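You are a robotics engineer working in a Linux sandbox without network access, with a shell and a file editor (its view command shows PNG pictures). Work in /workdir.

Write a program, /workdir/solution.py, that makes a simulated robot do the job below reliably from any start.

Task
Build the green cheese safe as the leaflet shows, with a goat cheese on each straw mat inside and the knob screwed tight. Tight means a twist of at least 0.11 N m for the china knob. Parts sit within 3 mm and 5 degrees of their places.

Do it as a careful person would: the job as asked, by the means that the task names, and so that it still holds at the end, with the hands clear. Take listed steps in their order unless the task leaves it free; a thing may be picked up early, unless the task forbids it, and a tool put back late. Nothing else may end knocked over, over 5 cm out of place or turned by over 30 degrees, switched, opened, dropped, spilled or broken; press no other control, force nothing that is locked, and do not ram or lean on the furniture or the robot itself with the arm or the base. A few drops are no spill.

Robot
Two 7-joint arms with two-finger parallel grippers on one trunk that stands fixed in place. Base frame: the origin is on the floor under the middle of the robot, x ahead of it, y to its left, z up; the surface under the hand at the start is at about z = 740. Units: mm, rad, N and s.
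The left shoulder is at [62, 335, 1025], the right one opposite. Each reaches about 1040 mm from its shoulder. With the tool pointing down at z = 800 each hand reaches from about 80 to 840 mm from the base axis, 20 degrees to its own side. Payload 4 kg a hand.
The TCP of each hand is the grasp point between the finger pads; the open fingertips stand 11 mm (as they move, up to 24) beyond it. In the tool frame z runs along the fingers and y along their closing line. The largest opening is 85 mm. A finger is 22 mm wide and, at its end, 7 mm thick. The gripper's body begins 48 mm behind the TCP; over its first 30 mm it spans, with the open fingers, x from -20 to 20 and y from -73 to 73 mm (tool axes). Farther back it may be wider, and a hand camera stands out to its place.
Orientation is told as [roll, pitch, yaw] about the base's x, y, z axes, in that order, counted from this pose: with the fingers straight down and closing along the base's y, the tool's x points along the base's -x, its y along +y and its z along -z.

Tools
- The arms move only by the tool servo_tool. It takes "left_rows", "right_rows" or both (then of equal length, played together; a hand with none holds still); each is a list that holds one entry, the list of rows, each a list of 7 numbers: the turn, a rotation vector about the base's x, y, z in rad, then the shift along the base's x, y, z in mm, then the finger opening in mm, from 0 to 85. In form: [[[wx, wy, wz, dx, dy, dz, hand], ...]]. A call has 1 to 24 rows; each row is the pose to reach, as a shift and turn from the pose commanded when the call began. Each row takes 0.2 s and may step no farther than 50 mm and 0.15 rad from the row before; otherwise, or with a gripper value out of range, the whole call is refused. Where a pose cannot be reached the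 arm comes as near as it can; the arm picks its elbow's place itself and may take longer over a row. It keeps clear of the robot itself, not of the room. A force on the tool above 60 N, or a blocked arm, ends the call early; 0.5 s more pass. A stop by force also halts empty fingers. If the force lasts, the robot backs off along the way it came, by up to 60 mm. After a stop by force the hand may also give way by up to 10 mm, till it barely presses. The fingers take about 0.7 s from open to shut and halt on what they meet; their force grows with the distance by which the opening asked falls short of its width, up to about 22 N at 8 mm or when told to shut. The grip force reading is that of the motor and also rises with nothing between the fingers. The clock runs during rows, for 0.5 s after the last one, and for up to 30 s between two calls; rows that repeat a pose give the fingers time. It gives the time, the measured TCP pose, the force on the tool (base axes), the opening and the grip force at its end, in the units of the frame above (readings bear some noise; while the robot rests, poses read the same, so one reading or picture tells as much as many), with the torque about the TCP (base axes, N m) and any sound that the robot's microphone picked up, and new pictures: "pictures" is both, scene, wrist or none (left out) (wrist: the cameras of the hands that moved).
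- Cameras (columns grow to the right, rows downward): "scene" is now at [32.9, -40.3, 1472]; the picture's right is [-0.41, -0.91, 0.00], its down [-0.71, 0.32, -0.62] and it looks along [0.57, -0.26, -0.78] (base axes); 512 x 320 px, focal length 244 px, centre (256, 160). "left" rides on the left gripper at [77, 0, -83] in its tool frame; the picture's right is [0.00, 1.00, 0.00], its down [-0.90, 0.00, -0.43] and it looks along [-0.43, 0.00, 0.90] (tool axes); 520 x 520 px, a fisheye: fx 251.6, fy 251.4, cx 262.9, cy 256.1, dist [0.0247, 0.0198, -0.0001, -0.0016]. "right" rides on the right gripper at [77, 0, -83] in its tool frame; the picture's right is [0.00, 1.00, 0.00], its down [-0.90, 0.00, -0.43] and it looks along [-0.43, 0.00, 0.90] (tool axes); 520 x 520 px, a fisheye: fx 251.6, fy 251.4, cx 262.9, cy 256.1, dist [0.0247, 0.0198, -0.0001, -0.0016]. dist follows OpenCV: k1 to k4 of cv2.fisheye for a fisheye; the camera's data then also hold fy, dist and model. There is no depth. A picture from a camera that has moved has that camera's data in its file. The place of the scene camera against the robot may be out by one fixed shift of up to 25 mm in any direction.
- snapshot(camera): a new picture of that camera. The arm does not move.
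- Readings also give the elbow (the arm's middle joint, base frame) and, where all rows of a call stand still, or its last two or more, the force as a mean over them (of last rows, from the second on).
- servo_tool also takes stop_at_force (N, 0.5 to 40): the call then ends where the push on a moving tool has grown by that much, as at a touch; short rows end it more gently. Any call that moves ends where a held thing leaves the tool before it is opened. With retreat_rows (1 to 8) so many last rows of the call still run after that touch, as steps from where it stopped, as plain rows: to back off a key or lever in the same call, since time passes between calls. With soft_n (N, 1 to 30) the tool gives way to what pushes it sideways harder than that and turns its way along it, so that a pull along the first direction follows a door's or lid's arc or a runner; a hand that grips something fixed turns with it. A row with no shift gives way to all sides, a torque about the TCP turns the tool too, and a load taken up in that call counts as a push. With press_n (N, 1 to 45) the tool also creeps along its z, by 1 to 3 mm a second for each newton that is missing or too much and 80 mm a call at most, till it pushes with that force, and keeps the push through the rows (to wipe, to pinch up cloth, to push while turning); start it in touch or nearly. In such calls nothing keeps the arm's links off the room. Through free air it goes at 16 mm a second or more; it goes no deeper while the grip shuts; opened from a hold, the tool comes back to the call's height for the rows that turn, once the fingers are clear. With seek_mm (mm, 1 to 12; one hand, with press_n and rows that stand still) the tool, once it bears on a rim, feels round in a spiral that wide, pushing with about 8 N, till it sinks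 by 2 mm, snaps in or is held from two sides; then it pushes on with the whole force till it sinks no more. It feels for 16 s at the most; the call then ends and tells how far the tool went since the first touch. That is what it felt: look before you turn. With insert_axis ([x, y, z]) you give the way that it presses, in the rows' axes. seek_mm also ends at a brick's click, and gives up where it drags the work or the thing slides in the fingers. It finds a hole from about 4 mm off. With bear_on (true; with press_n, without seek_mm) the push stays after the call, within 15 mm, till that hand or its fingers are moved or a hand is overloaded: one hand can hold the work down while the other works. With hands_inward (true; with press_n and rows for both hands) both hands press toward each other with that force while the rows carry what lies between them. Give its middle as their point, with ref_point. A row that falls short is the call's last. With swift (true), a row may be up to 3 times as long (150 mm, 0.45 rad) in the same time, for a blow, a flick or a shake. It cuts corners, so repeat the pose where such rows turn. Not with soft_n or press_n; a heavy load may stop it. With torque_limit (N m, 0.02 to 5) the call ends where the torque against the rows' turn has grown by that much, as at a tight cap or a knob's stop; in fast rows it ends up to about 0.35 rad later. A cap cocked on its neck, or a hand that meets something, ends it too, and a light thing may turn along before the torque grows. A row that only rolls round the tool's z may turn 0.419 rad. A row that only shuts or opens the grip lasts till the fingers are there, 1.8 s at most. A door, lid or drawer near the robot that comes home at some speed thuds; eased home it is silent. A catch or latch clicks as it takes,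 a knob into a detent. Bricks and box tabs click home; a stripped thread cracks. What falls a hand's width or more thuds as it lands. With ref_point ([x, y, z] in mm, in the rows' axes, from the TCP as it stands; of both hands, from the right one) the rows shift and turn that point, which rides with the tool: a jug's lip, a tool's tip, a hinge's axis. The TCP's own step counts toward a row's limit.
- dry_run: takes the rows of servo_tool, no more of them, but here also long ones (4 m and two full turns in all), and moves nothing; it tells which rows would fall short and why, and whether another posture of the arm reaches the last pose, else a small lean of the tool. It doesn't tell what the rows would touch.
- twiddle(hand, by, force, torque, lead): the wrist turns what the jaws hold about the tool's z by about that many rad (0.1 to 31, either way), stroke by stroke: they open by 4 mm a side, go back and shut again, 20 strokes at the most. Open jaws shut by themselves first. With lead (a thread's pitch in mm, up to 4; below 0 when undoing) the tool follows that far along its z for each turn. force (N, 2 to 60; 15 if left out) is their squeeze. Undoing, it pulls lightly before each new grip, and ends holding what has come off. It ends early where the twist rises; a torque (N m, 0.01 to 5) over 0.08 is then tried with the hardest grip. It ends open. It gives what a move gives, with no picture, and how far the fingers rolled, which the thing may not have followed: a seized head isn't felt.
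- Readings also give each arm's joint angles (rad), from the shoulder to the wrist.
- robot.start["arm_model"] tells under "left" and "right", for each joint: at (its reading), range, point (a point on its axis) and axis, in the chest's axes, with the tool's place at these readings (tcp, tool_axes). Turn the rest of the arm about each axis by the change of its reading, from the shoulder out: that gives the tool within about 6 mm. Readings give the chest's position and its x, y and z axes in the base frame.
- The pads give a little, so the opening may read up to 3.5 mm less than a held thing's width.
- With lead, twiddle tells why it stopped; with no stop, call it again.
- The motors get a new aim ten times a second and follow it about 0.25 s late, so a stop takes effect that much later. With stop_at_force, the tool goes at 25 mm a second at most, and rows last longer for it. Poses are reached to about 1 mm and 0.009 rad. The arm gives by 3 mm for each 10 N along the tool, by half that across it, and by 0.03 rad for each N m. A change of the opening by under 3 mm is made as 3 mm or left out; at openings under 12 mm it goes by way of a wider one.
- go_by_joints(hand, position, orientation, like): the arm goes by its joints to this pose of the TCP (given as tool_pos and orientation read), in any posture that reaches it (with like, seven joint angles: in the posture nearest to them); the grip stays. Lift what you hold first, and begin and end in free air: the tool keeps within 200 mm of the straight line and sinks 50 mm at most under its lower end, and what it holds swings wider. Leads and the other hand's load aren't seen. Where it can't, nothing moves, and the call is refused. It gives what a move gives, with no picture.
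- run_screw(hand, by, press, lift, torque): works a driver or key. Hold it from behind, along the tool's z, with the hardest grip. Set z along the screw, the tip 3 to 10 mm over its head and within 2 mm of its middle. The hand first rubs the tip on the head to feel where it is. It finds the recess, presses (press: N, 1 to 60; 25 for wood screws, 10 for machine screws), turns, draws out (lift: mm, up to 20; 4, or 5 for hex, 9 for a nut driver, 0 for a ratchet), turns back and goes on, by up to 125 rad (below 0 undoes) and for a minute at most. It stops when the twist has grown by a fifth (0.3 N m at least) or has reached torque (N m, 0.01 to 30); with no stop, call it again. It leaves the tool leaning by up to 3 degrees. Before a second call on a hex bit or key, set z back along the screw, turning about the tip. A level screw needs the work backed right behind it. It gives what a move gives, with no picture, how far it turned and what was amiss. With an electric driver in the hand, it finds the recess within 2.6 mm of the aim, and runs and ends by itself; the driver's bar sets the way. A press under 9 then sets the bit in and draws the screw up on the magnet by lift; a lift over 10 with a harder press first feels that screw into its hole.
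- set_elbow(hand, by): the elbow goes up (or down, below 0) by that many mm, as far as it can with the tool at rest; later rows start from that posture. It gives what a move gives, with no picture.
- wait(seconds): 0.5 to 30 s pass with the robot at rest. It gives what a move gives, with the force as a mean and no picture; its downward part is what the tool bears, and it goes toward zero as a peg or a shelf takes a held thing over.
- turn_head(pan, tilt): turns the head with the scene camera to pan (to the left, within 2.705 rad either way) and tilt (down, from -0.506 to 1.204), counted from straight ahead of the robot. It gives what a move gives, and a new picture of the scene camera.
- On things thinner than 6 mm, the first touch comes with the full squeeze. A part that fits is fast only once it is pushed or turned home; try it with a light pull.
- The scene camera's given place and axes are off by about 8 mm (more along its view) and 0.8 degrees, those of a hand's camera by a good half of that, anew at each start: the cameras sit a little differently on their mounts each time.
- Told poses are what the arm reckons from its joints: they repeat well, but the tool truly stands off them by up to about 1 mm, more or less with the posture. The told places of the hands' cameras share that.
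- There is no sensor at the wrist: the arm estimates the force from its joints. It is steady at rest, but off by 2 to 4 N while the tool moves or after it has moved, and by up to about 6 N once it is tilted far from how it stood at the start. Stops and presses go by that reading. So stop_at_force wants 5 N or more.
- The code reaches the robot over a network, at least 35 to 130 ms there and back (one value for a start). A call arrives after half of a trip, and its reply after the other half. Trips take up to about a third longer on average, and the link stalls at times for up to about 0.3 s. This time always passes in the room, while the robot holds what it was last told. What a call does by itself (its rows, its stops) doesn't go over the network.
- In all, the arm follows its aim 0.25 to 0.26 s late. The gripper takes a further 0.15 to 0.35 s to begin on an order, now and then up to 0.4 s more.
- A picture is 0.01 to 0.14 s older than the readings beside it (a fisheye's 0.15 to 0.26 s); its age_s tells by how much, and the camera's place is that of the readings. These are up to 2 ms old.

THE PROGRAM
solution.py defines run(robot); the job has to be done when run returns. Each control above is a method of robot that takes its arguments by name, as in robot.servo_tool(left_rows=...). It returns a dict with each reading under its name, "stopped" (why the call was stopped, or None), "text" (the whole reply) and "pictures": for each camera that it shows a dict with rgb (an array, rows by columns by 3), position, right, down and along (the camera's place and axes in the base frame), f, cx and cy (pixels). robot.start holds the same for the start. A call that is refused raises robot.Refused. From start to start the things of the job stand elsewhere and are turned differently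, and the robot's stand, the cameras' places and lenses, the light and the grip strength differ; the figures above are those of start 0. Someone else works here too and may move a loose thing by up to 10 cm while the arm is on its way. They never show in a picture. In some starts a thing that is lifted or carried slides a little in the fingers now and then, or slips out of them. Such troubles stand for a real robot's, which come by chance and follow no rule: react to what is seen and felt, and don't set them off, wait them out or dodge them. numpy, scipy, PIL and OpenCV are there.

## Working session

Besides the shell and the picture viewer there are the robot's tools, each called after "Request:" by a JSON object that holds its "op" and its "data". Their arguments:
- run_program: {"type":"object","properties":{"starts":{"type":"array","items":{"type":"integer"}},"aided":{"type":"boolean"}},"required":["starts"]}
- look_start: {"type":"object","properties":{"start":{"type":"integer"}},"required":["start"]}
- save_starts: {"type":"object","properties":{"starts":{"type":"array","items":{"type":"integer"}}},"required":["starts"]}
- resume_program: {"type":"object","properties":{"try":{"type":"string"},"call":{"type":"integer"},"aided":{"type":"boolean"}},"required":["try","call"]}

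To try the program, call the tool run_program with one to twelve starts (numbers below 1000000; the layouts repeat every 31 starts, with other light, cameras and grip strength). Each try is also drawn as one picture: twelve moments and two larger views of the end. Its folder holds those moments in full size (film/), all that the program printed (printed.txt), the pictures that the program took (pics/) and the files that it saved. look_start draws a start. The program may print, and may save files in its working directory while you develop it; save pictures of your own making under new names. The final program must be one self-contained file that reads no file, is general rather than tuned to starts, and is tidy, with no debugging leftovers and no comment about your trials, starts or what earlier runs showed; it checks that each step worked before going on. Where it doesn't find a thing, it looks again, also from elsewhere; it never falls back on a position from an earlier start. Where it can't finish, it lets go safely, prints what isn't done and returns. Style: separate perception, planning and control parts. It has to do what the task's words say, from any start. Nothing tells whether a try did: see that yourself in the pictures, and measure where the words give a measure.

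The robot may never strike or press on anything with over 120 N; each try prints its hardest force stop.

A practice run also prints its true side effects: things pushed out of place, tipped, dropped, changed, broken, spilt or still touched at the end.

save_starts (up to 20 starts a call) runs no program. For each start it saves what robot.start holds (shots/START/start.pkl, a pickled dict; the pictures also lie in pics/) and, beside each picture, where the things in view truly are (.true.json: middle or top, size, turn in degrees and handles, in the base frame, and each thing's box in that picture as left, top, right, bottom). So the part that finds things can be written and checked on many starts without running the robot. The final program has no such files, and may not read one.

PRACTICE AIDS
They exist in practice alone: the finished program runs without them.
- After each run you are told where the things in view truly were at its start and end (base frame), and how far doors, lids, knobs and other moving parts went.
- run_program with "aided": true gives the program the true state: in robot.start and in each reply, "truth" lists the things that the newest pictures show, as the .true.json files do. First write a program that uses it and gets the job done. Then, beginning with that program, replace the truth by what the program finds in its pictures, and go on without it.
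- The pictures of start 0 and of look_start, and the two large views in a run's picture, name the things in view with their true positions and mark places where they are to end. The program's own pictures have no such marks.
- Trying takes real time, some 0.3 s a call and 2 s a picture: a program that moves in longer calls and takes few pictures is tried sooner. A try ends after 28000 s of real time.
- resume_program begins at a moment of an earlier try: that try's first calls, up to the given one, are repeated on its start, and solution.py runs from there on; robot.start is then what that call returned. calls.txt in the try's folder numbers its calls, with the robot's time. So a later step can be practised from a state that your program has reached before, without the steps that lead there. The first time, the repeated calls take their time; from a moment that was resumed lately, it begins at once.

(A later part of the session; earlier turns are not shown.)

```bash
cd /workdir; cat src/a_head.py src/b_kit.py
```

```text
"""Builds the cheese safe: cheeses on the mats, posts, panels, roof, knob screwed tight.

Parts of this file: geometry, the kit, perception, planning, control, the job.
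Units are mm, rad and N; poses are 4x4 matrices in the robot's base frame.
"""
import functools
import itertools
from collections import namedtuple

import cv2
import numpy as np
from scipy.spatial import ConvexHull
from scipy.spatial.transform import Rotation, Slerp


# =====================================================================================
# Geometry
# =====================================================================================

UP = np.array([0.0, 0.0, 1.0])
QUARTER = np.pi / 2
TOOL_DOWN = np.diag([-1.0, 1.0, -1.0])


def frame(place=(0, 0, 0), turn=None):
    pose = np.eye(4)
    pose[:3, 3] = place
    if turn is not None:
        pose[:3, :3] = turn
    return pose


def spin(vector):
    return Rotation.from_rotvec(np.asarray(vector, float)).as_matrix()


def flat(x, y, z=0.0, yaw=0.0):
    """A level pose."""
    return frame((x, y, z), spin(yaw * UP))


def turned(yaw):
    return flat(0, 0, 0, yaw)


def twist(six):
    """The pose given by a shift and a rotation vector."""
    return frame(six[:3], spin(six[3:]))


def inverse(pose):
    return frame(-pose[:3, :3].T @ pose[:3, 3], pose[:3, :3].T)


def carry(pose, points):
    return np.asarray(points, float) @ pose[:3, :3].T + pose[:3, 3]


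def shifted(pose, by):
    return frame(pose[:3, 3] + by, pose[:3, :3])


def raised(pose, by):
    return shifted(pose, by * UP)


def levelled(pose, z):
    return flat(*pose[:2, 3], z, yaw_of(pose))


def tool_pose(x, y, z, yaw=0.0, lean=0.0):
    """A tool that points down, but for a lean about the fingers' closing line."""
    return frame((x, y, z), spin(yaw * UP) @ spin((0, -lean, 0)) @ TOOL_DOWN)


def wrap(angle, period=2 * np.pi):
    return (angle + period / 2) % period - period / 2


def yaw_of(pose):
    return float(np.arctan2(pose[1, 0], pose[0, 0]))


def heading_of(tool):
    """The yaw of a tool, whichever way it leans."""
    return float(np.arctan2(-tool[1, 0] - tool[0, 1], tool[1, 1] - tool[0, 0]))


def tilt_of(pose):
    return float(np.arccos(np.clip(pose[2, 2], -1, 1)))


def turn_between(start, end):
    return Rotation.from_matrix(end[:3, :3] @ start[:3, :3].T).as_rotvec()


def distance(one, other):
    """The distance of two poses as seen from above."""
    return float(np.linalg.norm(one[:2, 3] - other[:2, 3]))


def unit(vectors):
    return vectors / (np.linalg.norm(vectors, axis=-1, keepdims=True) + 1e-12)


def degrees(start, end, step):
    return np.radians(np.arange(start, end, step))


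def slab(*levels):
    """Corners of stacked rectangles, each given as (height, half length, half width)."""
    return np.array([(i * a, j * b, z) for z, a, b in levels for i in (-1, 1) for j in (-1, 1)], float)


def ring(radius, z, sides=24):
    angles = np.arange(sides) * 2 * np.pi / sides
    return np.column_stack([radius * np.cos(angles), radius * np.sin(angles), np.full(sides, float(z))])


def lathe(*levels):
    """Corners of a round body, given as (height, radius) pairs."""
    return np.vstack([ring(radius, z) for z, radius in levels])


# =====================================================================================
# The kit: sizes and outlines of its parts
# =====================================================================================

TABLE = 740.0
FLOOR_HEIGHT = 28.0
PLATE_HALF = 88.0
POST_OFFSET = 68.0
POST_BODY = 100.0
TENON = 14.0
PANEL_HEIGHT = 99.0
HOLDER_HEIGHT, RACK_HEIGHT, RACK_SEAT = 20.0, 24.0, 5.0
ROOF_PLATE, BOSS_TOP, STUD_TOP = 12.0, 45.0, 57.0
CORNERS = [(i * POST_OFFSET, j * POST_OFFSET) for i, j in ((-1, -1), (1, -1), (1, 1), (-1, 1))]

# How lightness, green against red, and blue against green rise on leaving a part's outline.
GREEN = (0.0, -1.0, 0.0)
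WOOD = (0.0, 0.0, 1.0)
WHITE = (0.0, -0.3, -1.0)
PALE = (-0.4, -1.0, 0.0)
DARK = (0.5, 0.0, 0.0)
UNSEEN = (0.0, 0.0, 0.0)

# An edge is cut into runs: middle, half span, the two faces' normals, outward side, cue, sharpness.
MIDDLE, SPAN, FACE_A, FACE_B, OUTWARD, CUE = (slice(k, k + 3) for k in range(0, 18, 3))
SHARP = 18
RUN_LENGTH = 7.0


def edge_runs(start, end, face_a, face_b, outward, cue, sharp):
    count = max(1, int(round(np.linalg.norm(end - start) / RUN_LENGTH)))
    step = (end - start) / count
    return [np.r_[start + step * (k + 0.5), step * 0.35, face_a, face_b, outward, cue, sharp] for k in range(count)]


class Shape:
    """Convex solids, and the edges by which they and their markings show in a picture."""

    def __init__(self, runs=(), solids=()):
        self.runs = np.array(runs, float).reshape(-1, SHARP + 1)
        self.solids = list(solids)

    @classmethod
    def solid(cls, corners, cue, creases=False):
        hull = ConvexHull(corners)
        planes, runs = hull.equations, []
        for one, others in enumerate(hull.neighbors):
            for other in others:
                a, b = planes[one, :3], planes[other, :3]
                if other > one and a @ b < 0.9999 and any(cue):
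                    ends = hull.points[np.intersect1d(hull.simplices[one], hull.simplices[other])]
                    runs += edge_runs(*ends, a, b, unit(a + b), cue, creases and a @ b < 0.8)
        return cls(runs, [(np.unique(planes.round(5) + 0.0, axis=0), hull.points[hull.vertices])])

    @classmethod
    def marking(cls, outline, cue):
        """A level figure whose corners run anticlockwise."""
        runs = []
        for start, end in zip(outline, np.roll(outline, -1, axis=0)):
            runs += edge_runs(start, end, UP, -UP, unit(np.cross(end - start, UP)), cue, False)
        return cls(runs)

    def __add__(self, other):
        return Shape(np.vstack([self.runs, other.runs]), self.solids + other.solids)

    @property
    def corners(self):
        return np.vstack([corners for _, corners in self.solids])

    @property
    def middle(self):
        return (self.corners.min(axis=0) + self.corners.max(axis=0)) / 2

    def at(self, pose):
        turn, runs = pose[:3, :3], self.runs.copy()
        runs[:, MIDDLE] = carry(pose, runs[:, MIDDLE])
        for part in (SPAN, FACE_A, FACE_B, OUTWARD):
            runs[:, part] = runs[:, part] @ turn.T
        return Shape(runs, [(planes @ inverse(pose), carry(pose, corners)) for planes, corners in self.solids])

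    def uncued(self):
        """The same shape, to be known by any contrast along its edges."""
        runs = self.runs.copy()
        runs[:, CUE] = 0
        return Shape(runs, self.solids)

    def unseen(self):
        """The same bodies as a mere hindrance to the view."""
        return Shape((), self.solids)


def hole(x, y, z, half_x, half_y):
    return Shape.marking(slab((z, half_x, half_y))[[0, 2, 3, 1]] + (x, y, 0), DARK)


def join(shapes):
    return sum(shapes, Shape())


def window_frame(outer, half, low, high, depth):
    """A flat solid in the x-z plane with an oblong window through it."""
    rim, runs, bars = np.array([(-half, 0, low), (half, 0, low), (half, 0, high), (-half, 0, high)]), [], []
    for start, end in zip(rim, np.roll(rim, -1, axis=0)):
        inward, faces = np.cross(unit(end - start), (0, 1, 0)), np.array([(0, -1, 0), (0, 1, 0)])
        for face in faces:
            runs += edge_runs(start + depth * face, end + depth * face, face, inward, unit(face + inward), GREEN, True)
        beyond = outer[(outer - start) @ inward < 0]
        bars += Shape.solid(np.vstack([beyond, start + depth * faces, end + depth * faces]), UNSEEN).solids
    return Shape(np.vstack([Shape.solid(outer, GREEN, True).runs, runs]), bars)


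def plate(height, half_hole):
    return (Shape.solid(slab((0, PLATE_HALF, PLATE_HALF), (height, PLATE_HALF, PLATE_HALF)), GREEN, True)
            + join(hole(x, y, height, half_hole, half_hole) for x, y in CORNERS))


# Each thing has its origin in the middle of the face on which it rests. A post's is in its lower
# shoulder, and its grooves face +x and +y. The leaflet's is in its front foot, and it leans toward +x.
FLOOR = plate(FLOOR_HEIGHT, 7.3)
CHEESE = Shape.solid(lathe((0, 20.5), (5, 25), (27, 25), (32, 20.5)), WHITE)
POST = (Shape.solid(slab((0, 13, 13), (POST_BODY, 13, 13)), WOOD, True)
        + Shape.solid(slab((POST_BODY, 7, 7), (POST_BODY + 10, 7, 7), (POST_BODY + TENON, 5, 5)), WOOD)
        + Shape.solid(slab((-TENON, 5, 5), (0, 7, 7)), UNSEEN))
PANEL = window_frame(slab((0, 56, 1.7), (4, 59.5, 3), (95, 59.5, 3), (PANEL_HEIGHT, 56, 1.7)), 47.5, 12, 87, 3)
ROOF = (plate(ROOF_PLATE, 8.0) + Shape.solid(slab((ROOF_PLATE, 54, 54), (29, 20, 20)), UNSEEN)
        + Shape.solid(lathe((29, 17), (BOSS_TOP, 17)), WOOD)
        + Shape.solid(lathe((BOSS_TOP, 3), (STUD_TOP, 3)), UNSEEN))
KNOB = (Shape.solid(lathe((15, 15), (18, 16.5), (28, 16.5), (34, 11.3)), WHITE)
        + Shape.solid(lathe((0, 11.5), (15, 11.5)), UNSEEN))
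LEAFLET = Shape.solid(slab((0, 96, 210), (265, 2, 210)) + (96, 0, 0), WHITE)

POST_SLOTS = [flat(0, y, HOLDER_HEIGHT) for y in (-87, -29, 29, 87)]
PANEL_SLOTS = [flat(0, y, RACK_SEAT) for y in (-63, -21, 21, 63)]
HOLDER = (Shape.solid(slab((0, 26, 108), (HOLDER_HEIGHT, 26, 108)), PALE, True)
          + join(hole(0, slot[1, 3], HOLDER_HEIGHT, 8, 8) for slot in POST_SLOTS))
RACK = (Shape.solid(slab((0, 72, 80), (RACK_HEIGHT, 72, 80)), PALE, True)
        + join(hole(0, slot[1, 3], RACK_HEIGHT, 60.5, 3.5) for slot in PANEL_SLOTS))

SHAPES = {"roof": ROOF, "floor": FLOOR, "rack": RACK, "holder": HOLDER, "leaflet": LEAFLET,
          "cheese": CHEESE, "knob": KNOB, "post": POST, "panel": PANEL}
ROUND = ("cheese", "knob")
REVERSIBLE = ("cheese", "post", "panel")


def likenesses(name):
    """The changes of a part's frame by which it may stand either way up."""
    over = frame(2 * SHAPES[name].middle * UP, spin((np.pi, 0, 0)))
    return [np.eye(4), over] if name in REVERSIBLE else [np.eye(4)]


# The parts' places on the floor, and the knob's on the roof.
MAT_PLACES = [flat(22 * side, 22 * side, FLOOR_HEIGHT) for side in (-1, 1)]
POST_PLACES = [turned(k * QUARTER) @ flat(-POST_OFFSET, -POST_OFFSET, FLOOR_HEIGHT) for k in range(4)]
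PANEL_PLACES = [turned(k * QUARTER) @ flat(0, -POST_OFFSET, FLOOR_HEIGHT) for k in range(4)]
ROOF_PLACE = flat(0, 0, FLOOR_HEIGHT + POST_BODY)
KNOB_PLACE = flat(0, 0, BOSS_TOP)


def skin(corners, spacing):
    """Points all over a convex solid."""
    hull = ConvexHull(corners)
    points = [hull.points[hull.vertices]]
    for triangle in hull.points[hull.simplices]:
        count = int(np.linalg.norm(triangle - np.roll(triangle, 1, axis=0), axis=1).max() / spacing) + 1
        shares = [(i, j, count - i - j) for i in range(count + 1) for j in range(count + 1 - i)]
        points.append(shares @ triangle / count)
    points = np.vstack(points)
    _, firsts = np.unique(np.round(points / spacing), axis=0, return_index=True)
    return points[np.union1d(firsts, np.arange(len(hull.vertices)))]


@functools.lru_cache(None)
def part_skin(name, spacing=7):
    solids = [PANEL.corners] if name == "panel" else [corners for _, corners in SHAPES[name].solids]
    return np.vstack([skin(corners, spacing) for corners in solids])


class Relief:
    """The heights of bodies on the table, as a map."""
    CORNER, CELL, SIZE = np.array([200.0, -800.0]), 2.0, (450, 800)

    def __init__(self, shape):
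        heights = np.full(self.SIZE, TABLE, np.float32)
        for planes, corners in shape.solids:
            (x0, y0), (x1, y1) = self.cells(corners.min(axis=0)), self.cells(corners.max(axis=0)) + 1
            places = np.moveaxis(np.mgrid[x0:x1, y0:y1], 0, -1) * self.CELL + self.CORNER
            upward = np.where(np.abs(planes[:, 2]) < 1e-6, 1e-6, planes[:, 2])
            levels = -(places @ planes[:, :2].T + planes[:, 3]) / upward
            top, bottom = levels[..., upward > 0].min(axis=-1), levels[..., upward < 0].max(axis=-1)
            heights[x0:x1, y0:y1] = np.maximum(heights[x0:x1, y0:y1], np.where(top >= bottom, top, TABLE))
        self.maps = {0: heights}

    def cells(self, points):
        return np.clip(np.round((points[..., :2] - self.CORNER) / self.CELL).astype(int), 0, np.array(self.SIZE) - 1)

    def depth(self, points, margin):
        """How far a set of points would have to rise to be over all bodies, grown sideways by the margin."""
        if margin not in self.maps:
            disc = cv2.getStructuringElement(cv2.MORPH_ELLIPSE, (2 * int(abs(margin) / self.CELL) + 1,) * 2)
            self.maps[margin] = (cv2.dilate if margin > 0 else cv2.erode)(self.maps[0], disc)
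        cells = self.cells(points)
        return np.max(self.maps[margin][cells[..., 0], cells[..., 1]] - points[..., 2], axis=-1)
```

```bash
cd /workdir; cat src/c_view.py src/c_wide.py
```

```text
# =====================================================================================
# Perception
# =====================================================================================

CHANNELS = np.array([[1 / 3, 1 / 3, 1 / 3], [-1, 1, 0], [0, -1, 1]], np.float32)
LIGHT, GREENNESS, BLUENESS = range(3)
GAMMA, BLACK_LEVEL = 2.2, 4.0
EDGE_STEP, ANY_CONTRAST = 0.11, (0.4, 0.7, 0.7)
STRAY_COST, SEEN_WELL = 1.5, 0.52


def finger_length(opening):
    """How far the fingertips stand beyond the TCP; they swing on an arc as they shut."""
    return float(np.sqrt(57.15 ** 2 - (opening / 2 - 5) ** 2) - 32.4)


def gripper_blocks(opening):
    """The corners of blocks that enclose the palm, the links and the fingers, in the tool frame."""
    inner, tip = opening / 2, finger_length(opening)
    blocks = [slab((-90, 30, 42), (-54, 14, 36))]
    for side in (-1, 1):
        def corners(*levels):
            return np.array([(x, side * y, z) for z, wide, near, far in levels
                             for x in (-wide, wide) for y in (near, far)], float)
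        blocks.append(corners((tip, 11, inner, inner + 7.5), (tip - 38, 11, inner, inner + 15)))
        blocks.append(corners((tip - 38, 14, inner + 1, inner + 20), (tip - 48, 19.5, inner + 1, inner + 31),
                              (-70, 19.5, 10, 73)))
    return blocks


class View:
    """One picture from a hand's camera, with the blocks of the grippers in the room.

    Its mount is a shared record of that camera's error.
    """

    def __init__(self, picture, blocks, mount):
        axes = np.column_stack([picture["right"], picture["down"], picture["along"]])
        self.told = frame(picture["position"], Rotation.from_matrix(axes).as_matrix())
        self.blocks, self.mount = blocks, mount
        self.focus = np.array([picture["f"], picture["fy"]])
        self.centre = np.array([picture["cx"], picture["cy"]])
        self.lens = np.r_[np.asarray(picture["dist"])[::-1], 1.0]
        self.rgb = cv2.GaussianBlur((255 * (picture["rgb"] / 255) ** GAMMA).astype(np.float32), (0, 0), 0.6)
        self.planes = np.log(self.rgb + BLACK_LEVEL) @ CHANNELS.T / GAMMA
        self.clear = self.clear_pixels()

    @property
    def pose(self):
        return self.told @ twist(self.mount)

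    def project(self, points, camera=None):
        camera = self.pose if camera is None else camera
        local = (np.asarray(points, float) - camera[:3, 3]) @ camera[:3, :3]
        off_axis = np.hypot(local[..., 0], local[..., 1]) + 1e-9
        angle = np.arctan2(off_axis, local[..., 2])
        scale = angle * np.polyval(self.lens, angle ** 2) / off_axis
        return self.centre + self.focus * local[..., :2] * scale[..., None]

    def clear_pixels(self):
        """Where the picture shows the room, rather than a gripper or the rim of the lens."""
        clear = np.zeros(self.rgb.shape[:2], np.uint8)
        cv2.circle(clear, tuple(int(c) for c in self.centre), int(1.1 * self.focus[0]), 1, -1)
        clear[:3] = clear[-3:] = clear[:, :3] = clear[:, -3:] = 0
        gripper = np.zeros_like(clear)
        for block in self.blocks:
            if carry(inverse(self.pose), block)[:, 2].min() > 0:
                cv2.fillConvexPoly(gripper, cv2.convexHull(self.project(block).round().astype(np.int32)), 1)
        slack = 5 if self.mount.any() else 29
        return clear & (1 - cv2.dilate(gripper, np.ones((slack, slack), np.uint8)))

    @staticmethod
    def sample(image, pixels, how=cv2.INTER_LINEAR):
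        """The image's values at a grid of pixel places."""
        return cv2.remap(image, pixels.astype(np.float32), None, how)

    def shows(self, pixels):
        columns, rows = np.moveaxis(np.clip(pixels.round().astype(int), 0, min(self.clear.shape) - 1), -1, 0)
        return self.clear[rows, columns] > 0

    def colours(self, points, others):
        """The channels' values at points in the room, and which of these the view shows."""
        pixels = self.project(points)
        seen = self.shows(pixels) & ~hidden(points, self.pose[:3, 3], others.solids)
        return self.sample(self.planes, pixels[None])[0], seen


def hidden(points, eye, solids):
    """Which points lie behind one of the solids, as seen from the eye."""
    behind = np.zeros(len(points), bool)
    rays = points - eye
    for planes, _ in solids:
        outside = planes[:, :3] @ eye + planes[:, 3] + 0.25
        rate = rays @ planes[:, :3].T
        crossing = -outside / np.where(np.abs(rate) < 1e-9, 1e-9, rate)
        enter = np.where(rate < 0, crossing, 0).max(axis=1)
        leave = np.where(rate >= 0, crossing, 1).min(axis=1)
        behind |= enter < np.minimum(leave, 1)
    return behind


def visible_runs(view, shape, pose, others):
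    """The runs of a shape that the view should show, and which of them are creases within its outline."""
    eye = carry(inverse(pose), view.pose[:3, 3])
    runs = shape.runs
    sight = unit(eye - runs[:, MIDDLE])
    facing_a, facing_b = (np.sum(sight * runs[:, face], axis=1) for face in (FACE_A, FACE_B))
    crease = (facing_a > 0.15) & (facing_b > 0.15) & (runs[:, SHARP] > 0)
    keep = (facing_a * facing_b < 0) | crease
    runs, crease = runs[keep], crease[keep]
    if len(runs):
        places = carry(pose, runs[:, MIDDLE])
        keep = view.shows(view.project(places)) & ~hidden(runs[:, MIDDLE], eye, shape.solids)
        keep &= ~hidden(places, view.pose[:3, 3], others.solids)
        runs, crease = runs[keep], crease[keep]
    return runs, crease


def edge_profiles(view, runs, crease, pose, reach):
    """For each run: its pixel, its normal in the picture, and the strength of an edge at offsets along that."""
    camera = inverse(pose) @ view.pose
    middle = view.project(runs[:, MIDDLE], camera)
    span = view.project(runs[:, MIDDLE] + runs[:, SPAN], camera) - middle
    normal = unit(span[:, ::-1] * (1, -1))
    outward = view.project(runs[:, MIDDLE] + runs[:, OUTWARD], camera) - middle
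    normal *= np.where(np.sum(outward * normal, axis=1) < 0, -1, 1)[:, None]
    offsets = np.arange(-reach - 1.5, reach + 1.6, 0.5)
    across = middle[:, None] + offsets[:, None] * normal[:, None]
    colours = np.mean([view.sample(view.rgb, across + k * span[:, None]) for k in (-1, -0.5, 0, 0.5, 1)], axis=0)
    level = cv2.blur(colours, (17, 1), borderType=cv2.BORDER_REPLICATE)[:, 2:-2] + BLACK_LEVEL
    step = (colours[:, 4:] - colours[:, :-4]) / level @ CHANNELS.T
    cued = runs[:, CUE].any(axis=1) & ~crease
    strength = np.where(cued[:, None], np.einsum("ntc,nc->nt", step, runs[:, CUE]),
                        np.linalg.norm(step * ANY_CONTRAST, axis=2))
    strength *= view.shows(across[:, 2:-2]) * (np.linalg.norm(span, axis=1) > 0.25)[:, None]
    return middle, normal, offsets[2:-2], strength


class Match:
    """The edges that one view shows near those of a shape."""

    def __init__(self, view, shape, pose, others, reach):
        self.view = view
        runs, crease = visible_runs(view, shape, pose, others)
        if reach > 3:
            runs, crease = runs[~crease], crease[~crease]
        self.points, self.outline, self.weight = runs[:, MIDDLE], ~crease, np.zeros(len(runs))
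        self.pixels = self.normal = np.zeros((len(runs), 2))
        if len(runs):
            middle, self.normal, offsets, strength = edge_profiles(view, runs, crease, pose, reach)
            left, here, right = strength[:, :-2], strength[:, 1:-1], strength[:, 2:]
            peaks = (here >= left) & (here > right) & (here > 0.4 * EDGE_STEP)
            merit = peaks * here * np.exp(-0.5 * (offsets[1:-1] / reach) ** 2)
            best = (np.arange(len(runs)), merit.argmax(axis=1))
            bend = np.minimum(left[best] - 2 * here[best] + right[best], -1e-9)
            found = offsets[1:-1][best[1]] + np.clip(0.25 * (left[best] - right[best]) / bend, -0.25, 0.25)
            self.pixels = middle + found[:, None] * self.normal
            self.weight = peaks[best] * np.minimum(here[best] / EDGE_STEP, 1.0)

    def misses(self, pose, camera=None):
        """By how many pixels the shape's edges lie off the seen ones."""
        return np.sum((self.view.project(carry(pose, self.points), camera) - self.pixels) * self.normal, axis=1)


def robust_solve(misses, weight, start, spread, scale):
    """Least squares that discounts misses beyond the scale; the unknowns are expected within their spread of 0."""
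    values = np.array(start, float)
    for _ in range(4):
        now = misses(values)
        slopes = np.column_stack([(misses(values + 1e-3 * step) - now) / 1e-3 for step in np.diag(spread)])
        trust = weight / (1 + (now / scale) ** 2)
        normal = slopes.T @ (slopes * trust[:, None]) + np.eye(len(values))
        values -= spread * np.linalg.solve(normal, slopes.T @ (trust * now) + values / spread)
    return values, spread * np.sqrt(np.diag(np.linalg.inv(normal)))


class Leeway:
    """A pose that is known but roughly. `freedom` gives the spread of its shifts and turns about `pivot`."""

    def __init__(self, pose, freedom, pivot=None):
        self.free = np.flatnonzero(freedom)
        self.spread = np.array(freedom, float)[self.free]
        self.pivot = frame(pose[:3, 3]) if pivot is None else pivot
        self.local = inverse(self.pivot) @ pose
        self.pose, self.change, self.doubt = pose, 0 * self.spread, self.spread

    def posed(self, values):
        six = np.zeros(6)
        six[self.free] = values
        return self.pivot @ twist(six) @ self.local


class Fit(Leeway):
    """A shape laid over pictures, by edges that are sought within ever smaller reaches."""

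    def __init__(self, views, shape, pose, freedom, others=Shape(), reaches=(8, 5, 3, 2), pivot=None, guess=0.0):
        super().__init__(pose, freedom, pivot)
        self.views, self.shape, self.others = views, shape, others

        def misses(values):
            there = self.posed(values)
            return np.concatenate([match.misses(there) for match in matches])

        values = self.spread * guess
        for reach in reaches:
            matches = [Match(view, shape, self.posed(values), others, reach) for view in views]
            weight = np.concatenate([match.weight for match in matches])
            values, self.doubt = robust_solve(misses, weight, values, self.spread, 0.3 * reach)
        self.pose, self.change = self.posed(values), values
        outline = np.concatenate([match.outline for match in matches])
        agreement = weight * np.exp(-0.5 * misses(values) ** 2)
        self.count, self.support = int(outline.sum()), float(agreement[outline].sum())
        self.quality = self.support / max(self.count, 1)
        self.stray = STRAY_COST * np.log1p(np.sum((values / self.spread) ** 2))
        self.merit = agreement.sum() - self.stray
        self.shows = self.quality > SEEN_WELL and self.support > 6

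    def match(self, shape=None):
        return Match(self.views[0], shape or self.shape, self.pose, self.others, 2)

    def guesses(self, reach, count):
        """Unlike values, in spreads, at which many edges within the reach would agree with the first view."""
        view, pose = self.views[0], self.posed(0.0)
        runs, crease = visible_runs(view, self.shape, pose, self.others)
        if not len(runs):
            return []
        middle, normal, offsets, strength = edge_profiles(view, runs, crease, pose, reach)
        crests = (strength >= cv2.dilate(strength, np.ones((1, 7)))) * np.minimum(strength / EDGE_STEP, 1.0)
        crests = cv2.filter2D(crests, -1, np.exp(-0.5 * np.linspace(-2, 2, 13) ** 2)[None])
        slopes = [np.sum((view.project(carry(self.posed(step), runs[:, MIDDLE])) - middle) * normal, axis=1)
                  for step in np.diag(self.spread)]
        trials = np.random.default_rng(0).normal(size=(6000, len(slopes))) * 1.3
        shifts = trials @ slopes
        cells = np.clip(np.round(2 * (shifts - offsets[0])).astype(int), 0, len(offsets) - 1)
        votes = np.minimum(crests[np.arange(len(runs)), cells], 1.0).sum(axis=1)
        votes -= STRAY_COST * np.log1p(np.sum(trials ** 2, axis=1))
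        found = []
        for _ in range(count):
            found.append(trials[votes.argmax()])
            votes[np.sqrt(np.mean((shifts - shifts[votes.argmax()]) ** 2, axis=1)) < 2.5] = -np.inf
        return found


def near_fits(view, shape, pose, freedom, others, pivot=None):
    """Fits in one near view, from the expected pose and from guesses round it; the best first."""
    fit = functools.partial(Fit, [view], shape, pose, freedom, others, (3, 2, 2), pivot)
    expected = fit()
    return sorted([expected] + [fit(guess) for guess in expected.guesses(30, 4)], key=lambda each: -each.merit)


def adjust(ties):
    """Solves for things and cameras together; gives the share of the edges that then agree.

    A tie is a match with the leeway of its thing and the leeway of its camera's error.
    """
    leeways = list(dict.fromkeys(leeway for _, *pair in ties for leeway in pair))
    cuts = np.cumsum([len(leeway.spread) for leeway in leeways])[:-1]

    def misses(values):
        poses = {leeway: leeway.posed(part) for leeway, part in zip(leeways, np.split(values, cuts))}
        return np.concatenate([match.misses(poses[thing], match.view.pose @ poses[error])
                               for match, thing, error in ties])

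    spread = np.concatenate([leeway.spread for leeway in leeways])
    values, weight = 0 * spread, np.concatenate([match.weight for match, _, _ in ties])
    for scale in (30, 4, 1):
        values, doubt = robust_solve(misses, weight, values, spread, scale)
    for leeway, part, its_doubt in zip(leeways, np.split(values, cuts), np.split(doubt, cuts)):
        leeway.pose, leeway.change, leeway.doubt = leeway.posed(part), part, its_doubt
    return np.average(np.abs(misses(values)) < 1.5, weights=weight)


ON_TABLE = (20, 20, 0, 0, 0, 0.2)
ROUND_ON_TABLE = (20, 20, 0, 0, 0, 0)
ROUGHLY = (8, 8, 5, 0.015, 0.015, 0.05)
MOUNT_ERROR = (4, 4, 7, 0.007, 0.007, 0.007)


def calibrate(views, things):
    """Finds a camera's error on its mount from its views of things at rest, given as (shape, rough pose)."""
    error, ties = Leeway(np.eye(4), MOUNT_ERROR), []
    for shape, pose in things:
        leeway = Leeway(pose, ON_TABLE)
        fits = [Fit([view], shape, pose, ROUGHLY, reaches=(14, 9, 5, 3)) for view in views]
        ties += [(fit.match(), leeway, error) for fit in fits if fit.support > 30 and fit.quality > 0.5]
    if len(ties) < 3:
        return False
    agreement = adjust(ties)
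    views[0].mount += error.change
    for view in views:
        view.clear = view.clear_pixels()
    note('calibrate', len(ties), error.change, error.doubt[:3], agreement)  #DEV
    return error.doubt[:3].max() < 1.5 and agreement > 0.8
class EdgeMap:
    """The edges in a view, as they fall on the table's plane, that known things do not account for
    and that were not there in an earlier view from the same place.

    An edge is kept as a complex number at twice its angle, so that clutter cancels out when the map is blurred.
    """
    CELL, SIZE, BEFORE_PRINT = 1.25, 960, 0.3

    def __init__(self, view, earlier, spot, known, printed):
        self.eye, self.corner = np.float32(view.pose[:3, 3]), np.float32(spot[:2, 3] - self.CELL * self.SIZE / 2)
        grid = np.stack(np.indices((self.SIZE, self.SIZE)), axis=-1) * self.CELL + self.corner
        points = np.dstack([grid, np.full(grid.shape[:2], TABLE)])
        edges, power = self.trace(view, points)
        runs, _ = visible_runs(view, known, np.eye(4), Shape())
        lines = view.project(runs[:, None, MIDDLE] + runs[:, None, SPAN] * [[-1.5], [1.5]])
        strange = cv2.polylines(view.clear.copy(), lines.round().astype(np.int32), False, 0, 3)
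        strength = np.minimum(np.sqrt(power) / EDGE_STEP, 1) * power / cv2.dilate(power, np.ones((5, 5)))
        strength *= view.sample(strange, view.project(points), cv2.INTER_NEAREST)
        if earlier:
            strength *= np.clip(1 - 2 * cv2.dilate(self.trace(earlier, points)[1], np.ones((3, 3))) / power, 0, 1)
        else:
            before_print = hidden(points[::8, ::8].reshape(-1, 3), view.pose[:3, 3], printed.solids)
            strength *= np.kron(np.where(before_print, self.BEFORE_PRINT, 1).reshape(self.SIZE // 8, -1),
                                np.ones((8, 8)))
        self.edges, self.blurred = edges * (strength / power)[..., None], {}

    @staticmethod
    def trace(view, points):
        """The edges that a view shows on a grid of points, and their power."""
        planes = view.sample(view.planes, view.project(points)) * np.float32(ANY_CONTRAST) * GAMMA
        dy, dx = (cv2.Sobel(planes, -1, *order) / 4 for order in ((1, 0), (0, 1)))
        edges = cv2.GaussianBlur(np.dstack([(dy * dy - dx * dx).sum(axis=2), -2 * (dx * dy).sum(axis=2)]), (0, 0), 0.8)
        return edges, np.linalg.norm(edges, axis=2) + 1e-9

    def votes(self, middles, spans, blur):
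        """How well the map bears out runs, whose middles and spans are given coordinate by coordinate."""
        if blur not in self.blurred:
            self.blurred[blur] = blur * cv2.GaussianBlur(self.edges, (0, 0), blur).view(np.complex64)[..., 0]
        slopes = (middles[:2] - self.eye[:2, None, None]) / np.minimum(middles[2] - self.eye[2], -60)
        places = slopes * (np.float32(TABLE) - self.eye[2]) + (self.eye[:2] - self.corner)[:, None, None]
        edge = self.blurred[blur][tuple((places / self.CELL + 0.5).clip(0, self.SIZE - 1).astype(np.int32))]
        x, y = spans[:2] - spans[2] * slopes
        return (edge.real * (x * x - y * y) + 2 * edge.imag * x * y) / np.maximum(x * x + y * y, 4)


class Swarm:
    """Many poses in which a fallen part might lie round a spot, thinned out and nudged toward what the views show."""
    STAGES = ((5, 5000, 70), (3, 1000, 110), (1.5, 250, 200))
    DEEPEST_SEAT, HIGHEST = 22.0, TABLE + 180

    def __init__(self, name, maps, spot, spreads, known, random):
        self.maps, self.relief, self.random = maps, Relief(known), random
        self.origin = frame(-SHAPES[name].middle)
        self.runs = np.float32(random.permutation(SHAPES[name].at(self.origin).runs))
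        self.points = carry(self.origin, random.permutation(part_skin(name, 25))[:70])
        count = 2500 * max(spreads)
        sides = np.array([(0, 0, 0), (2, 0, 0), (1, 0, 0), (-1, 0, 0), (0, 1, 0)])[random.integers(5, size=count)]
        tilts = random.normal(size=(count, 3)) * (1, 1, 0) * random.choice((0, 0.15, 0.45), (count, 1))
        yaws = np.outer(random.uniform(0, 2 * np.pi, count), UP)
        self.turns = (Rotation.from_rotvec(tilts) * Rotation.from_rotvec(yaws)
                      * Rotation.from_rotvec(sides * QUARTER)).as_matrix()
        self.places = (spot[:3, 3] + random.normal(size=(count, 3)) * random.choice(spreads, (count, 1))) * (1, 1, 0)
        self.places[:, 2] = self.in_batches(self.rise, self.turns, self.places) - random.choice((0, 0, 0, 15), count)

    @staticmethod
    def in_batches(function, turns, places, *more):
        return np.concatenate([function(turns[k:k + 1000], places[k:k + 1000], *more)
                               for k in range(0, len(turns), 1000)])

    def rise(self, turns, places):
        """How far the part would have to rise to rest on what is known."""
        return self.relief.depth(self.points @ turns.transpose(0, 2, 1) + places[:, None], -8)

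    def score(self, turns, places, blur, count):
        runs, turns, places, total = self.runs[:count], np.float32(turns), np.float32(places), 0.0
        middles, spans = (np.ascontiguousarray(np.moveaxis(each, 1, 0)) for each in (
            turns @ runs[:, MIDDLE].T + places[..., None], turns @ runs[:, SPAN].T))
        for edges in self.maps:
            eyes = np.einsum("nij,ni->nj", turns, edges.eye - places)
            a, b = (eyes @ runs[:, face].T > np.sum(runs[:, MIDDLE] * runs[:, face], axis=1) for face in (FACE_A, FACE_B))
            total = total + np.sum(edges.votes(middles, spans, blur) * ((a ^ b) | a & (runs[:, SHARP] > 0)), axis=1)
        return np.where(places[:, 2] < self.HIGHEST, total, -np.inf)

    def best(self, wanted):
        turns, places, size = self.turns, self.places, np.linalg.norm(self.points, axis=1).max()
        scores = self.in_batches(self.score, turns, places, 5, 50)

        def fittest(kept, grain):
            """The best pose of each kind, so that a few places do not draw the whole swarm."""
            order = np.argsort(-scores)
            kinds = np.round(np.column_stack([places, size * np.abs(turns[:, 2])])[order] / grain)
            return order[np.sort(np.unique(kinds, axis=0, return_index=True)[1])[:kept]]

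        for blur, kept, count in self.STAGES:
            order = fittest(kept, 12)
            turns, places = turns[order], places[order]
            scores = self.in_batches(self.score, turns, places, blur, count)
            for _ in range(20):
                steps = self.random.normal(size=(len(turns), 6)) * blur * self.random.uniform(0.2, 1.2, (len(turns), 1))
                new_turns, new_places = spin(steps[:, 3:] * 1.5 / size) @ turns, places + steps[:, :3]
                rise = self.rise(new_turns, new_places)
                new_places[:, 2] += np.clip(0, rise - self.DEEPEST_SEAT, rise + 3)
                new_scores = self.in_batches(self.score, new_turns, new_places, blur, count)
                better = new_scores > scores
                turns[better], places[better], scores[better] = new_turns[better], new_places[better], new_scores[better]
        return [frame(places[k], turns[k]) @ self.origin for k in {*fittest(wanted, 8), *fittest(wanted, 45)}]
```

```bash
cd /workdir; cat src/d_find.py
```

```text
SEARCH_CORNER, SEARCH_CELL, SEARCH_SIZE = np.array([300.0, -690.0]), 3.0, (250, 460)
FULL_CONTRAST = 0.15


class Slices:
    """Pictures blended on level planes. What lies at a plane's height shows sharp on it, seen from above."""

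    def __init__(self, views):
        self.views, self.planes = views, {}
        self.grid = np.stack(np.indices(SEARCH_SIZE), axis=-1) * SEARCH_CELL + SEARCH_CORNER
        self.casts = [np.median(image[weight >= 0.3 * weight.max()], axis=0)
                      for image, weight in (self._lay(view, 0.0) for view in views)]

    def _lay(self, view, height):
        points = np.dstack([self.grid, np.full(SEARCH_SIZE, TABLE + height)])
        pixels = view.project(points)
        nearness = 1e5 / np.sum((points - view.pose[:3, 3]) ** 2, axis=2)
        return view.sample(view.planes, pixels), view.sample(view.clear, pixels, cv2.INTER_NEAREST) * nearness

    def at(self, height, gains):
        """How much of a colour shows at a height over the table."""
        if height not in self.planes:
            total, weights = 0.0, 1e-6
            for view, cast in zip(self.views, self.casts):
                image, weight = self._lay(view, height)
                total, weights = total + (image - cast) * weight[..., None], weights + weight[..., None]
            self.planes[height] = cv2.GaussianBlur((total / weights).astype(np.float32), (0, 0), 0.6)
        return self.planes[height] @ np.float32(gains)

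    def spots(self, probes, yaws, count):
        """The level poses at which most probes find their contrast, best first, each with its score."""
        rim = int(max(np.linalg.norm([inside, outside], axis=1).max() for _, _, inside, outside in probes)
                  / SEARCH_CELL) + 1
        images = {key: np.pad(self.at(*key) / FULL_CONTRAST, rim) for key in {probe[:2] for probe in probes}}
        best, best_yaw = np.full(SEARCH_SIZE, -1.0), np.zeros(SEARCH_SIZE)
        for yaw in yaws:
            turn, score = spin(yaw * UP)[:2, :2] / SEARCH_CELL, 0.0
            for height, gains, *places in probes:
                inside, outside = (images[height, gains][i:i + SEARCH_SIZE[0], j:j + SEARCH_SIZE[1]]
                                   for i, j in np.round(places @ turn.T).astype(int) + rim)
                score = score + np.tanh(inside - outside) / len(probes)
            best_yaw[score > best] = yaw
            best = np.maximum(best, score)
        found = []
        for _ in range(count):
            cell = np.unravel_index(best.argmax(), SEARCH_SIZE)
            found.append((flat(*self.grid[cell], TABLE, best_yaw[cell]), float(best[cell])))
            best[np.linalg.norm(self.grid - self.grid[cell], axis=2) < 25] = -1
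        return found


# A probe compares two places on a slice: (height, gains of the channels, inside, outside).
GREENER, REDDER, WHITER, WOODIER = (0, 1, 0), (0, -1, 0), (0.1, 0, 0.7), (0, 0, -1)
DARKER, PALER = (-0.4, 0, 0), (0.3, 0.7, 0)


def round_probes(height, gains, inner, outer, centre=(0, 0), count=12):
    return [(height, gains, centre + inner * way[:2], centre + outer * way[:2]) for way in ring(1, 0, count)]


def side_probes(height, gains, start, end, inner, outer, count):
    """Probes along a straight edge, with the outside on its right."""
    outward = unit(np.subtract(end, start)[::-1] * (1.0, -1.0))
    return [(height, gains, place - inner * outward, place + outer * outward)
            for place in np.linspace(start, end, 2 * count + 1)[1::2]]


def oblong_probes(height, gains, half_x, half_y, count):
    corners = np.array([(-1, -1), (1, -1), (1, 1), (-1, 1)]) * (half_x, half_y)
    return [probe for start, end in zip(corners, np.roll(corners, -1, axis=0))
            for probe in side_probes(height, gains, start, end, 5, 8, count)]


def plate_probes(height):
    return (oblong_probes(height, GREENER, PLATE_HALF, PLATE_HALF, 4)
            + [probe for corner in CORNERS for probe in round_probes(height, DARKER, 3, 13, corner, 4)])


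def moved_probes(probes, pose):
    turn, place = pose[:2, :2], pose[:2, 3]
    return [(round(height + pose[2, 3]), gains, turn @ inside + place, turn @ outside + place)
            for height, gains, inside, outside in probes]


FLOOR_PROBES = plate_probes(FLOOR_HEIGHT)
ROOF_PROBES = plate_probes(ROOF_PLATE) + round_probes(42, REDDER, 8, 34)
CHEESE_PROBES = round_probes(28, WHITER, 18, 34)
KNOB_PROBES = round_probes(28, WHITER, 10, 23)
POST_PROBES = [(height, WOODIER, np.array([0, 6 * side]), np.array([0, 24 * side]))
               for height in (0, 40, 78) for side in (-1, 1)]
PANEL_PROBES = [(93, GREENER, np.array([x, 0]), np.array([x * reach, side])) for x in (-51, -18, 18, 51)
                for reach, side in ((1, -12), (1, 12), (1.4, 0)) if side or abs(x) > 50]
HOLDER_PROBES = [(HOLDER_HEIGHT, PALER, np.array([-20, y]), np.array([-36, y])) for y in np.linspace(-98, 98, 8)]
RACK_PROBES = [(24, PALER, np.array([67 * side, y]), np.array([82 * side, y]))
               for y in (-42, 0, 42) for side in (-1, 1)]
LEAFLET_PROBES = (side_probes(0, WHITER, (0, 210), (0, -210), 6, 7, 24)
                  + [probe for z in (0, 42) for side in (-1, 1) for probe in side_probes(
                      z, WHITER, *[(0.36 * z + x, 210 * side) for x in (30, 5)[::side]], 8, 12, 2)])

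# How each kind of thing is searched for: its probes, and the yaws at which it may stand on the table.
LOOKS = {
    "roof": (ROOF_PROBES, degrees(0, 90, 4)),
    "floor": (FLOOR_PROBES, degrees(0, 90, 4)),
    "rack": (RACK_PROBES, degrees(-180, 180, 4)),
    "holder": (HOLDER_PROBES, degrees(-80, 81, 4)),
    "leaflet": (LEAFLET_PROBES, degrees(-40, 41, 2)),
    "cheese": (CHEESE_PROBES, [0.0]),
    "knob": (KNOB_PROBES, [0.0]),
    "post": (POST_PROBES, None),
    "panel": (PANEL_PROBES, None),
}

# How far a thing may lie off its expected pose: on the table, in a seat, and between the fingers.
NEAR, NEAR_ROUND = (10, 10, 0.7, 0.002, 0.002, 0.1), (10, 10, 0.5, 0, 0, 0)
NEAR_REACHES = [(16, 9, 5, 3, 2), (4, 3, 2)]
IN_SEAT, ROUND_IN_SEAT = (1.5, 1.5, 1, 0, 0, 0.01), (4, 4, 0.5, 0, 0, 0)
LEANING_IN_SEAT = (1.5, 1.5, 1, 0.04, 0.04, 0.01)
IN_HAND = {
    "post": (2.5, 1.2, 7, 0.004, 0.05, 0.006),
    "panel": (2.5, 1.2, 9, 0.004, 0.05, 0.006),
    "roof": (2.5, 1.2, 4, 0.01, 0.05, 0.04),
    "knob": (2, 1.2, 3, 0, 0.03, 0),
}
ANYHOW = (3, 3, 3, 0.05, 0.05, 0.05)
VIEW_ERROR = (1, 1, 1, 0.003, 0.003, 0.003)


def mats_turn(views, floor):
    """The turn of the floor's frame that brings the mats, which are yellower than the floor, to their places."""
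    yellowness = np.zeros(2)
    for view in views:
        patches = [carry(floor @ turned(turn) @ place, lathe((0, 7), (0, 14)))
                   for turn in (0, QUARTER) for place in MAT_PLACES]
        colours, seen = view.colours(np.vstack(patches), Shape())
        if seen.all():
            yellowness -= (colours[:, GREENNESS] + colours[:, BLUENESS]).reshape(2, -1).mean(axis=1)
    return turned(QUARTER * yellowness.argmax())


GROOVE_PROBES = [np.array([(x, y, z) for x, z in line for y in (-8.5, 0, 8.5)], float) for line in (
    [(13.3, z) for z in range(25, 96, 10)], [(x, POST_BODY + 0.3) for x in (9, 10, 11)])]


def grooves_seen(view, post, others):
    """How surely each side of a post is grooved (above 0) or plain: a groove is a dark stripe and a dark notch."""
    grooved = np.zeros(4)
    fit = Fit([view], POST, post, (3, 3, 3, 0.01, 0.01, 0), others, reaches=(4, 3, 2))
    if fit.support < 10:
        return grooved
    others = others + POST.at(fit.pose)
    for side, probes in itertools.product(range(4), GROOVE_PROBES):
        points = carry(fit.pose @ turned(side * QUARTER), probes)
        colours, seen = view.colours(points, others)
        light, seen = colours[:, LIGHT].reshape(-1, 3), seen.reshape(-1, 3).all(axis=1)
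        left, middle, *_, last = view.project(points[[0, 1, -2]])
        (a, b), (c, d) = middle - left, unit(last - middle)
        width = abs(a * d - b * c)
        if width > 2.5 and seen.mean() > 0.4:
            darkness = np.median((light[:, [0, 2]].min(axis=1) - light[:, 1])[seen])
            grooved[side] += width * np.clip(darkness - 0.28, -0.2, 0.2)
    return grooved


def grooves_turn(views, post, others):
    """The turn of a post's frame that points its x and y out of the grooves, and how clearly they show."""
    grooved = sum(grooves_seen(view, post, others) for view in views)
    merits = [grooved @ np.roll((1, 1, -1, -1), side) for side in range(4)]
    return turned(QUARTER * np.argmax(merits)), np.diff(np.sort(merits))[-1]


class Body:
    """Something that stands by itself or is borne by another. `place` is its pose on its bearer, None if unknown."""

    def __init__(self, name, bearer=None, place=None):
        self.name, self.bearer, self.place = name, bearer, place

    @property
    def root(self):
        return self.bearer.root if self.bearer else self

    @property
    def known(self):
        return self.place is not None and self.root.place is not None

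    @property
    def pose(self):
        return self.bearer.pose @ self.place if self.bearer else self.place

    def put(self, pose, bearer=None):
        self.bearer, self.place = bearer, inverse(bearer.pose) @ pose if bearer else pose


class Thing(Body):
    """A part or a stand. Its seats are where, as (bearer, place), it was last taken from and was to go.

    It is upset while it lies anyhow after a fall, or is on its way back from there.
    """

    def __init__(self, name, bearer=None, place=None):
        super().__init__(name, bearer, place)
        self.shape, self.stand, self.seats = SHAPES[name], bearer, []
        self.built, self.upset, self.last_seen = False, False, None

    @property
    def may_lean(self):
        """Whether it has come back into its stand, where it has some play."""
        return bool(self.seats and self.stand and self.bearer is self.stand)

    def lose(self):
        """Forgets where the thing is, but for the spot at which to look for it."""
        self.last_seen = self.pose if self.known else self.last_seen
        self.bearer, self.place, self.built, self.upset = None, None, False, False


class Room:
    """What is known of the things on the table."""

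    def __init__(self):
        self.roof, self.floor, self.rack, self.holder, self.leaflet, *self.cheeses, self.knob = self.things = [
            Thing(name) for name in ("roof", "floor", "rack", "holder", "leaflet", "cheese", "cheese", "knob")]
        self.posts = [Thing("post", self.holder, slot) for slot in POST_SLOTS]
        self.panels = [Thing("panel", self.rack, slot) for slot in PANEL_SLOTS]
        self.things += self.posts + self.panels
        self.front, self.first_views, self.random = np.inf, [], np.random.default_rng(0)

    def load(self, thing):
        """The thing and all that it bears, each with its pose in the thing's frame."""
        return [(thing, np.eye(4))] + [(upper, other.place @ place) for other in self.things if other.bearer is thing
                                       for upper, place in self.load(other)]

    def whole(self, thing):
        """The shape of a thing with its load. Parts on the floor have backgrounds of their own colours."""
        shapes = [thing.shape]
        for part, place in self.load(thing)[1:]:
            shape = part.shape.at(place)
            if part.root is self.floor and part is not self.roof:
                shape = shape.unseen() if part.name == "panel" else shape.uncued()
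            shapes.append(shape)
        return join(shapes)

    def around(self, *things):
        """The bodies of everything but these things and their loads."""
        left_out = [part for thing in things for part, _ in self.load(thing)]
        return join(other.shape.at(other.pose).unseen() for other in self.things
                    if other.known and other not in left_out)

    def fit(self, thing, views, pose=None, freedom=None, **options):
        if freedom is None:
            freedom = ROUND_ON_TABLE if thing.name in ROUND else ON_TABLE
        shape, others = self.whole(thing), self.around(thing)
        fit = Fit(views, shape, thing.pose if pose is None else pose, freedom, others, **options)
        if thing.name in ROUND and not fit.shows and fit.quality > 0.3:
            before_pale = Fit(views, shape.uncued(), fit.pose, freedom, others, (3, 2, 2))
            return before_pale if before_pale.quality > 0.72 else fit
        return fit

    def candidates(self, thing, slices, count):
        """Where the thing could stand on the table without being inside another."""
        probes = [probe for part, place in self.load(thing) for probe in moved_probes(LOOKS[part.name][0], place)]
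        taken = [(other.pose, other.shape.solids[0]) for other in self.things
                 if other.known and other.root is other and other is not thing]
        return [pose for pose, _ in slices.spots(probes, LOOKS[thing.name][1], count)
                if all((planes @ inverse(there) @ (*pose[:2, 3], TABLE + 10, 1)).max() > 12
                       for there, (planes, _) in taken)]

    def search(self, thing, slices):
        """Looks all over the table for a thing that stands upright on it."""
        fits = [self.fit(thing, slices.views, pose) for pose in self.candidates(thing, slices, 8)[:5]]
        best = max(fits, key=lambda fit: fit.support / (fit.count + 20), default=None)
        note("search", thing.name, [(round(f.quality, 2), f.count, *f.pose[:3, 3].round().tolist()) for f in fits])  #DEV
        if best and best.support > 25 and (best.shows or thing is self.leaflet and best.quality > 0.3):
            thing.put(best.pose)

    def free_slots(self, stand):
        return [slot for slot in (POST_SLOTS if stand is self.holder else PANEL_SLOTS)
                if all(distance(thing.place, slot) > 10 for thing in self.things if thing.bearer is stand)]

    def seats(self, thing):
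        """The places, as (bearer, place), in which a fallen part may be left to the usual handling."""
        seats = [(thing.stand, slot) for slot in self.free_slots(thing.stand)] if thing.stand else []
        seats += thing.seats[1:] * (thing.name != "post")
        return [(bearer, place) for bearer, place in seats if bearer and bearer.known]

    def earlier(self, view):
        """The view that was taken from the same place at the first look round, if there is one."""
        return next((first for first in self.first_views
                     if np.linalg.norm((first.pose - view.pose)[:3, 3]) < 5 and first.mount is view.mount), None)

    def hunt(self, thing, views, spot, spreads, hints=()):
        """The best fit of a part that may lie anyhow round a spot."""
        known = join(other.shape.at(other.pose) for other in self.things if other.known)
        printed = LEAFLET.at(self.leaflet.pose) if self.leaflet.known else Shape()
        maps = [EdgeMap(view, self.earlier(view), spot, known, printed) for view in views]
        poses = Swarm(thing.name, maps, spot, spreads, known, self.random).best(16)
        poses += [*hints, *(bearer.pose @ place for bearer, place in self.seats(thing))]
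        shape = thing.shape.uncued()
        fits = [Fit(views, shape, pose, ANYHOW, known, (4, 3, 2, 2), frame(carry(pose, shape.middle))) for pose in poses]
        note("hunt", thing.name, [(round(f.merit), round(f.quality, 2), *carry(f.pose, thing.shape.middle).round().tolist()) for f in sorted(fits, key=lambda f: -f.merit)[:4]])  #DEV
        return max(fits, key=lambda fit: fit.merit * fit.quality)

    def found(self, thing, pose):
        """Notes where a fallen part lies: in a seat, upright on the table, or upset."""
        pose = min((pose @ likeness for likeness in likenesses(thing.name)), key=tilt_of)
        thing.put(pose)
        thing.upset, thing.last_seen = True, None
        seats = self.seats(thing) + ([] if thing.stand else [(None, levelled(pose, TABLE))])
        for bearer, place in seats:
            seat = bearer.pose @ place if bearer else place
            on_stud = bearer is self.roof and pose[2, 3] < seat[2, 3] + STUD_TOP - BOSS_TOP
            if (distance(pose, seat) < 3.5 and tilt_of(pose) < (0.11 if bearer is self.rack else 0.05)
                    and (on_stud or abs(pose[2, 3] - seat[2, 3]) < 3.5)):
                thing.put(levelled(pose, pose[2, 3] if on_stud else seat[2, 3]), bearer)
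                thing.upset = False
        note("found", thing.upset, thing.bearer and thing.bearer.name, np.degrees(tilt_of(pose)), thing)  #DEV

    def find_plates(self, views):
        """The roof and the floor as (shape, rough pose), found without trusting the cameras' mounts."""
        slices, plates = Slices(views), []
        for plate in (self.roof, self.floor):
            plate.put(next(iter(self.candidates(plate, slices, 8)), None))
            plates += [(plate.shape, plate.pose)] * plate.known
        return plates

    def update(self, views):
        """Brings the things on the table up to date from views of all of it; tells which were not found."""
        slices, lost = Slices(views), []
        for thing in [thing for thing in self.things if not thing.bearer and not thing.upset]:
            fit = self.fit(thing, views) if thing.known else None
            note("update", thing.name, fit and (fit.quality, fit.count, fit.change))  #DEV
            if fit and fit.shows:
                thing.put(fit.pose)
            elif not (fit and thing is self.leaflet) and not thing.stand:
                lost.append((thing, thing.place))
                thing.place = None
        for thing, before in lost:
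            if thing.last_seen is None:
                self.search(thing, slices)
            if not thing.known and thing in (self.holder, self.rack) and len(self.load(thing)) == 1:
                thing.place = before
        if self.floor.known and len(self.load(self.floor)) == 1:
            self.floor.place = self.floor.place @ mats_turn(views, self.floor.pose)
        self.read_grooves(views)
        self.front = min(self.front, self.around().corners[:, 0].min())
        return [thing for thing, _ in lost if not thing.known]

    def read_grooves(self, views):
        for post in self.posts:
            if post.known and post.bearer is self.holder:
                turn, clearness = grooves_turn(views, post.pose, self.around(post))
                note("grooves", yaw_of(turn), clearness, post)  #DEV
                post.place = post.place @ turn if clearness > 1 else post.place

    def near_fit(self, base, view):
        freedom = NEAR_ROUND if base.name in ROUND else NEAR
        fit = max((self.fit(base, [view], freedom=freedom, reaches=reaches) for reaches in NEAR_REACHES),
                  key=lambda each: each.merit)
        note("sight", base.name, fit.quality, fit.count, fit.change)  #DEV
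        return fit

    def sight(self, thing, view):
        """Brings a thing up to date from one near view; gives its pose as that view has it, or None."""
        base = thing.root
        fit = self.near_fit(base, view)
        if not fit.shows:
            return None
        seen = fit.pose @ inverse(base.pose) @ thing.pose
        base.put(levelled(fit.pose, TABLE))
        return seen

    def settle(self, thing, view, seen, freedom=None):
        """Measures where a thing sits on its bearer, given the bearer's pose in the view; tells if it shows."""
        freedom = freedom or (ROUND_IN_SEAT if thing.name in ROUND else LEANING_IN_SEAT if thing.may_lean else IN_SEAT)
        fit = near_fits(view, self.whole(thing).uncued(), seen @ thing.place, freedom, self.around(thing))[0]
        note("settle", thing.name, fit.quality, fit.count, fit.change)  #DEV
        if fit.shows:
            place = inverse(seen) @ fit.pose
            thing.place = levelled(place, place[2, 3])
        return fit.shows

    def sight_held(self, thing, base, views, doubt):
        """Measures a held part and its base together, from above and from the side; tells what does not show."""
        tool, shape, others = thing.bearer.pose, thing.shape.uncued(), self.around(thing)
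        pivot = flat(*tool[:3, 3], heading_of(tool))
        freedom = np.multiply(IN_HAND[thing.name], doubt)
        slight = np.minimum(freedom, (1.2, 1.2, 1.2, 0.01, 0.01, 0.01))
        trials = [(guess, [Fit([view], shape, guess.pose, slight, others, (4, 3, 2), pivot) for view in views])
                  for first in views for guess in near_fits(first, shape, thing.pose, freedom, others, pivot)[:3]]
        guess, parts = max(trials, key=lambda trial: sum(fit.merit for fit in trial[1]) - trial[0].stray)
        note("held", thing.name, [(fit.quality, fit.count) for fit in parts], guess.change)  #DEV
        if not parts[-1 if parts[-1].count > 12 else 0].shows:
            return thing
        thing.put(guess.pose, thing.bearer)
        bases = [fit for fit in (self.near_fit(base, view) for view in views) if fit.shows and fit.count > 40]
        if not bases:
            return base
        part, ground = Leeway(guess.pose, freedom, pivot), Leeway(bases[0].pose, NEAR)
        errors = {view: Leeway(np.eye(4), VIEW_ERROR) for view in views}
        agreement = adjust([(fit.match(), leeway, errors[fit.views[0]])
                            for fits, leeway in ((parts, part), (bases, ground)) for fit in fits if fit.shows])
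        base.put(levelled(ground.pose, TABLE))
        thing.put(raised(part.pose, TABLE - ground.pose[2, 3]), thing.bearer)
        note("adjusted", agreement, part.change, [e.change[:3] for e in errors.values()], thing, base)  #DEV
        return None
```

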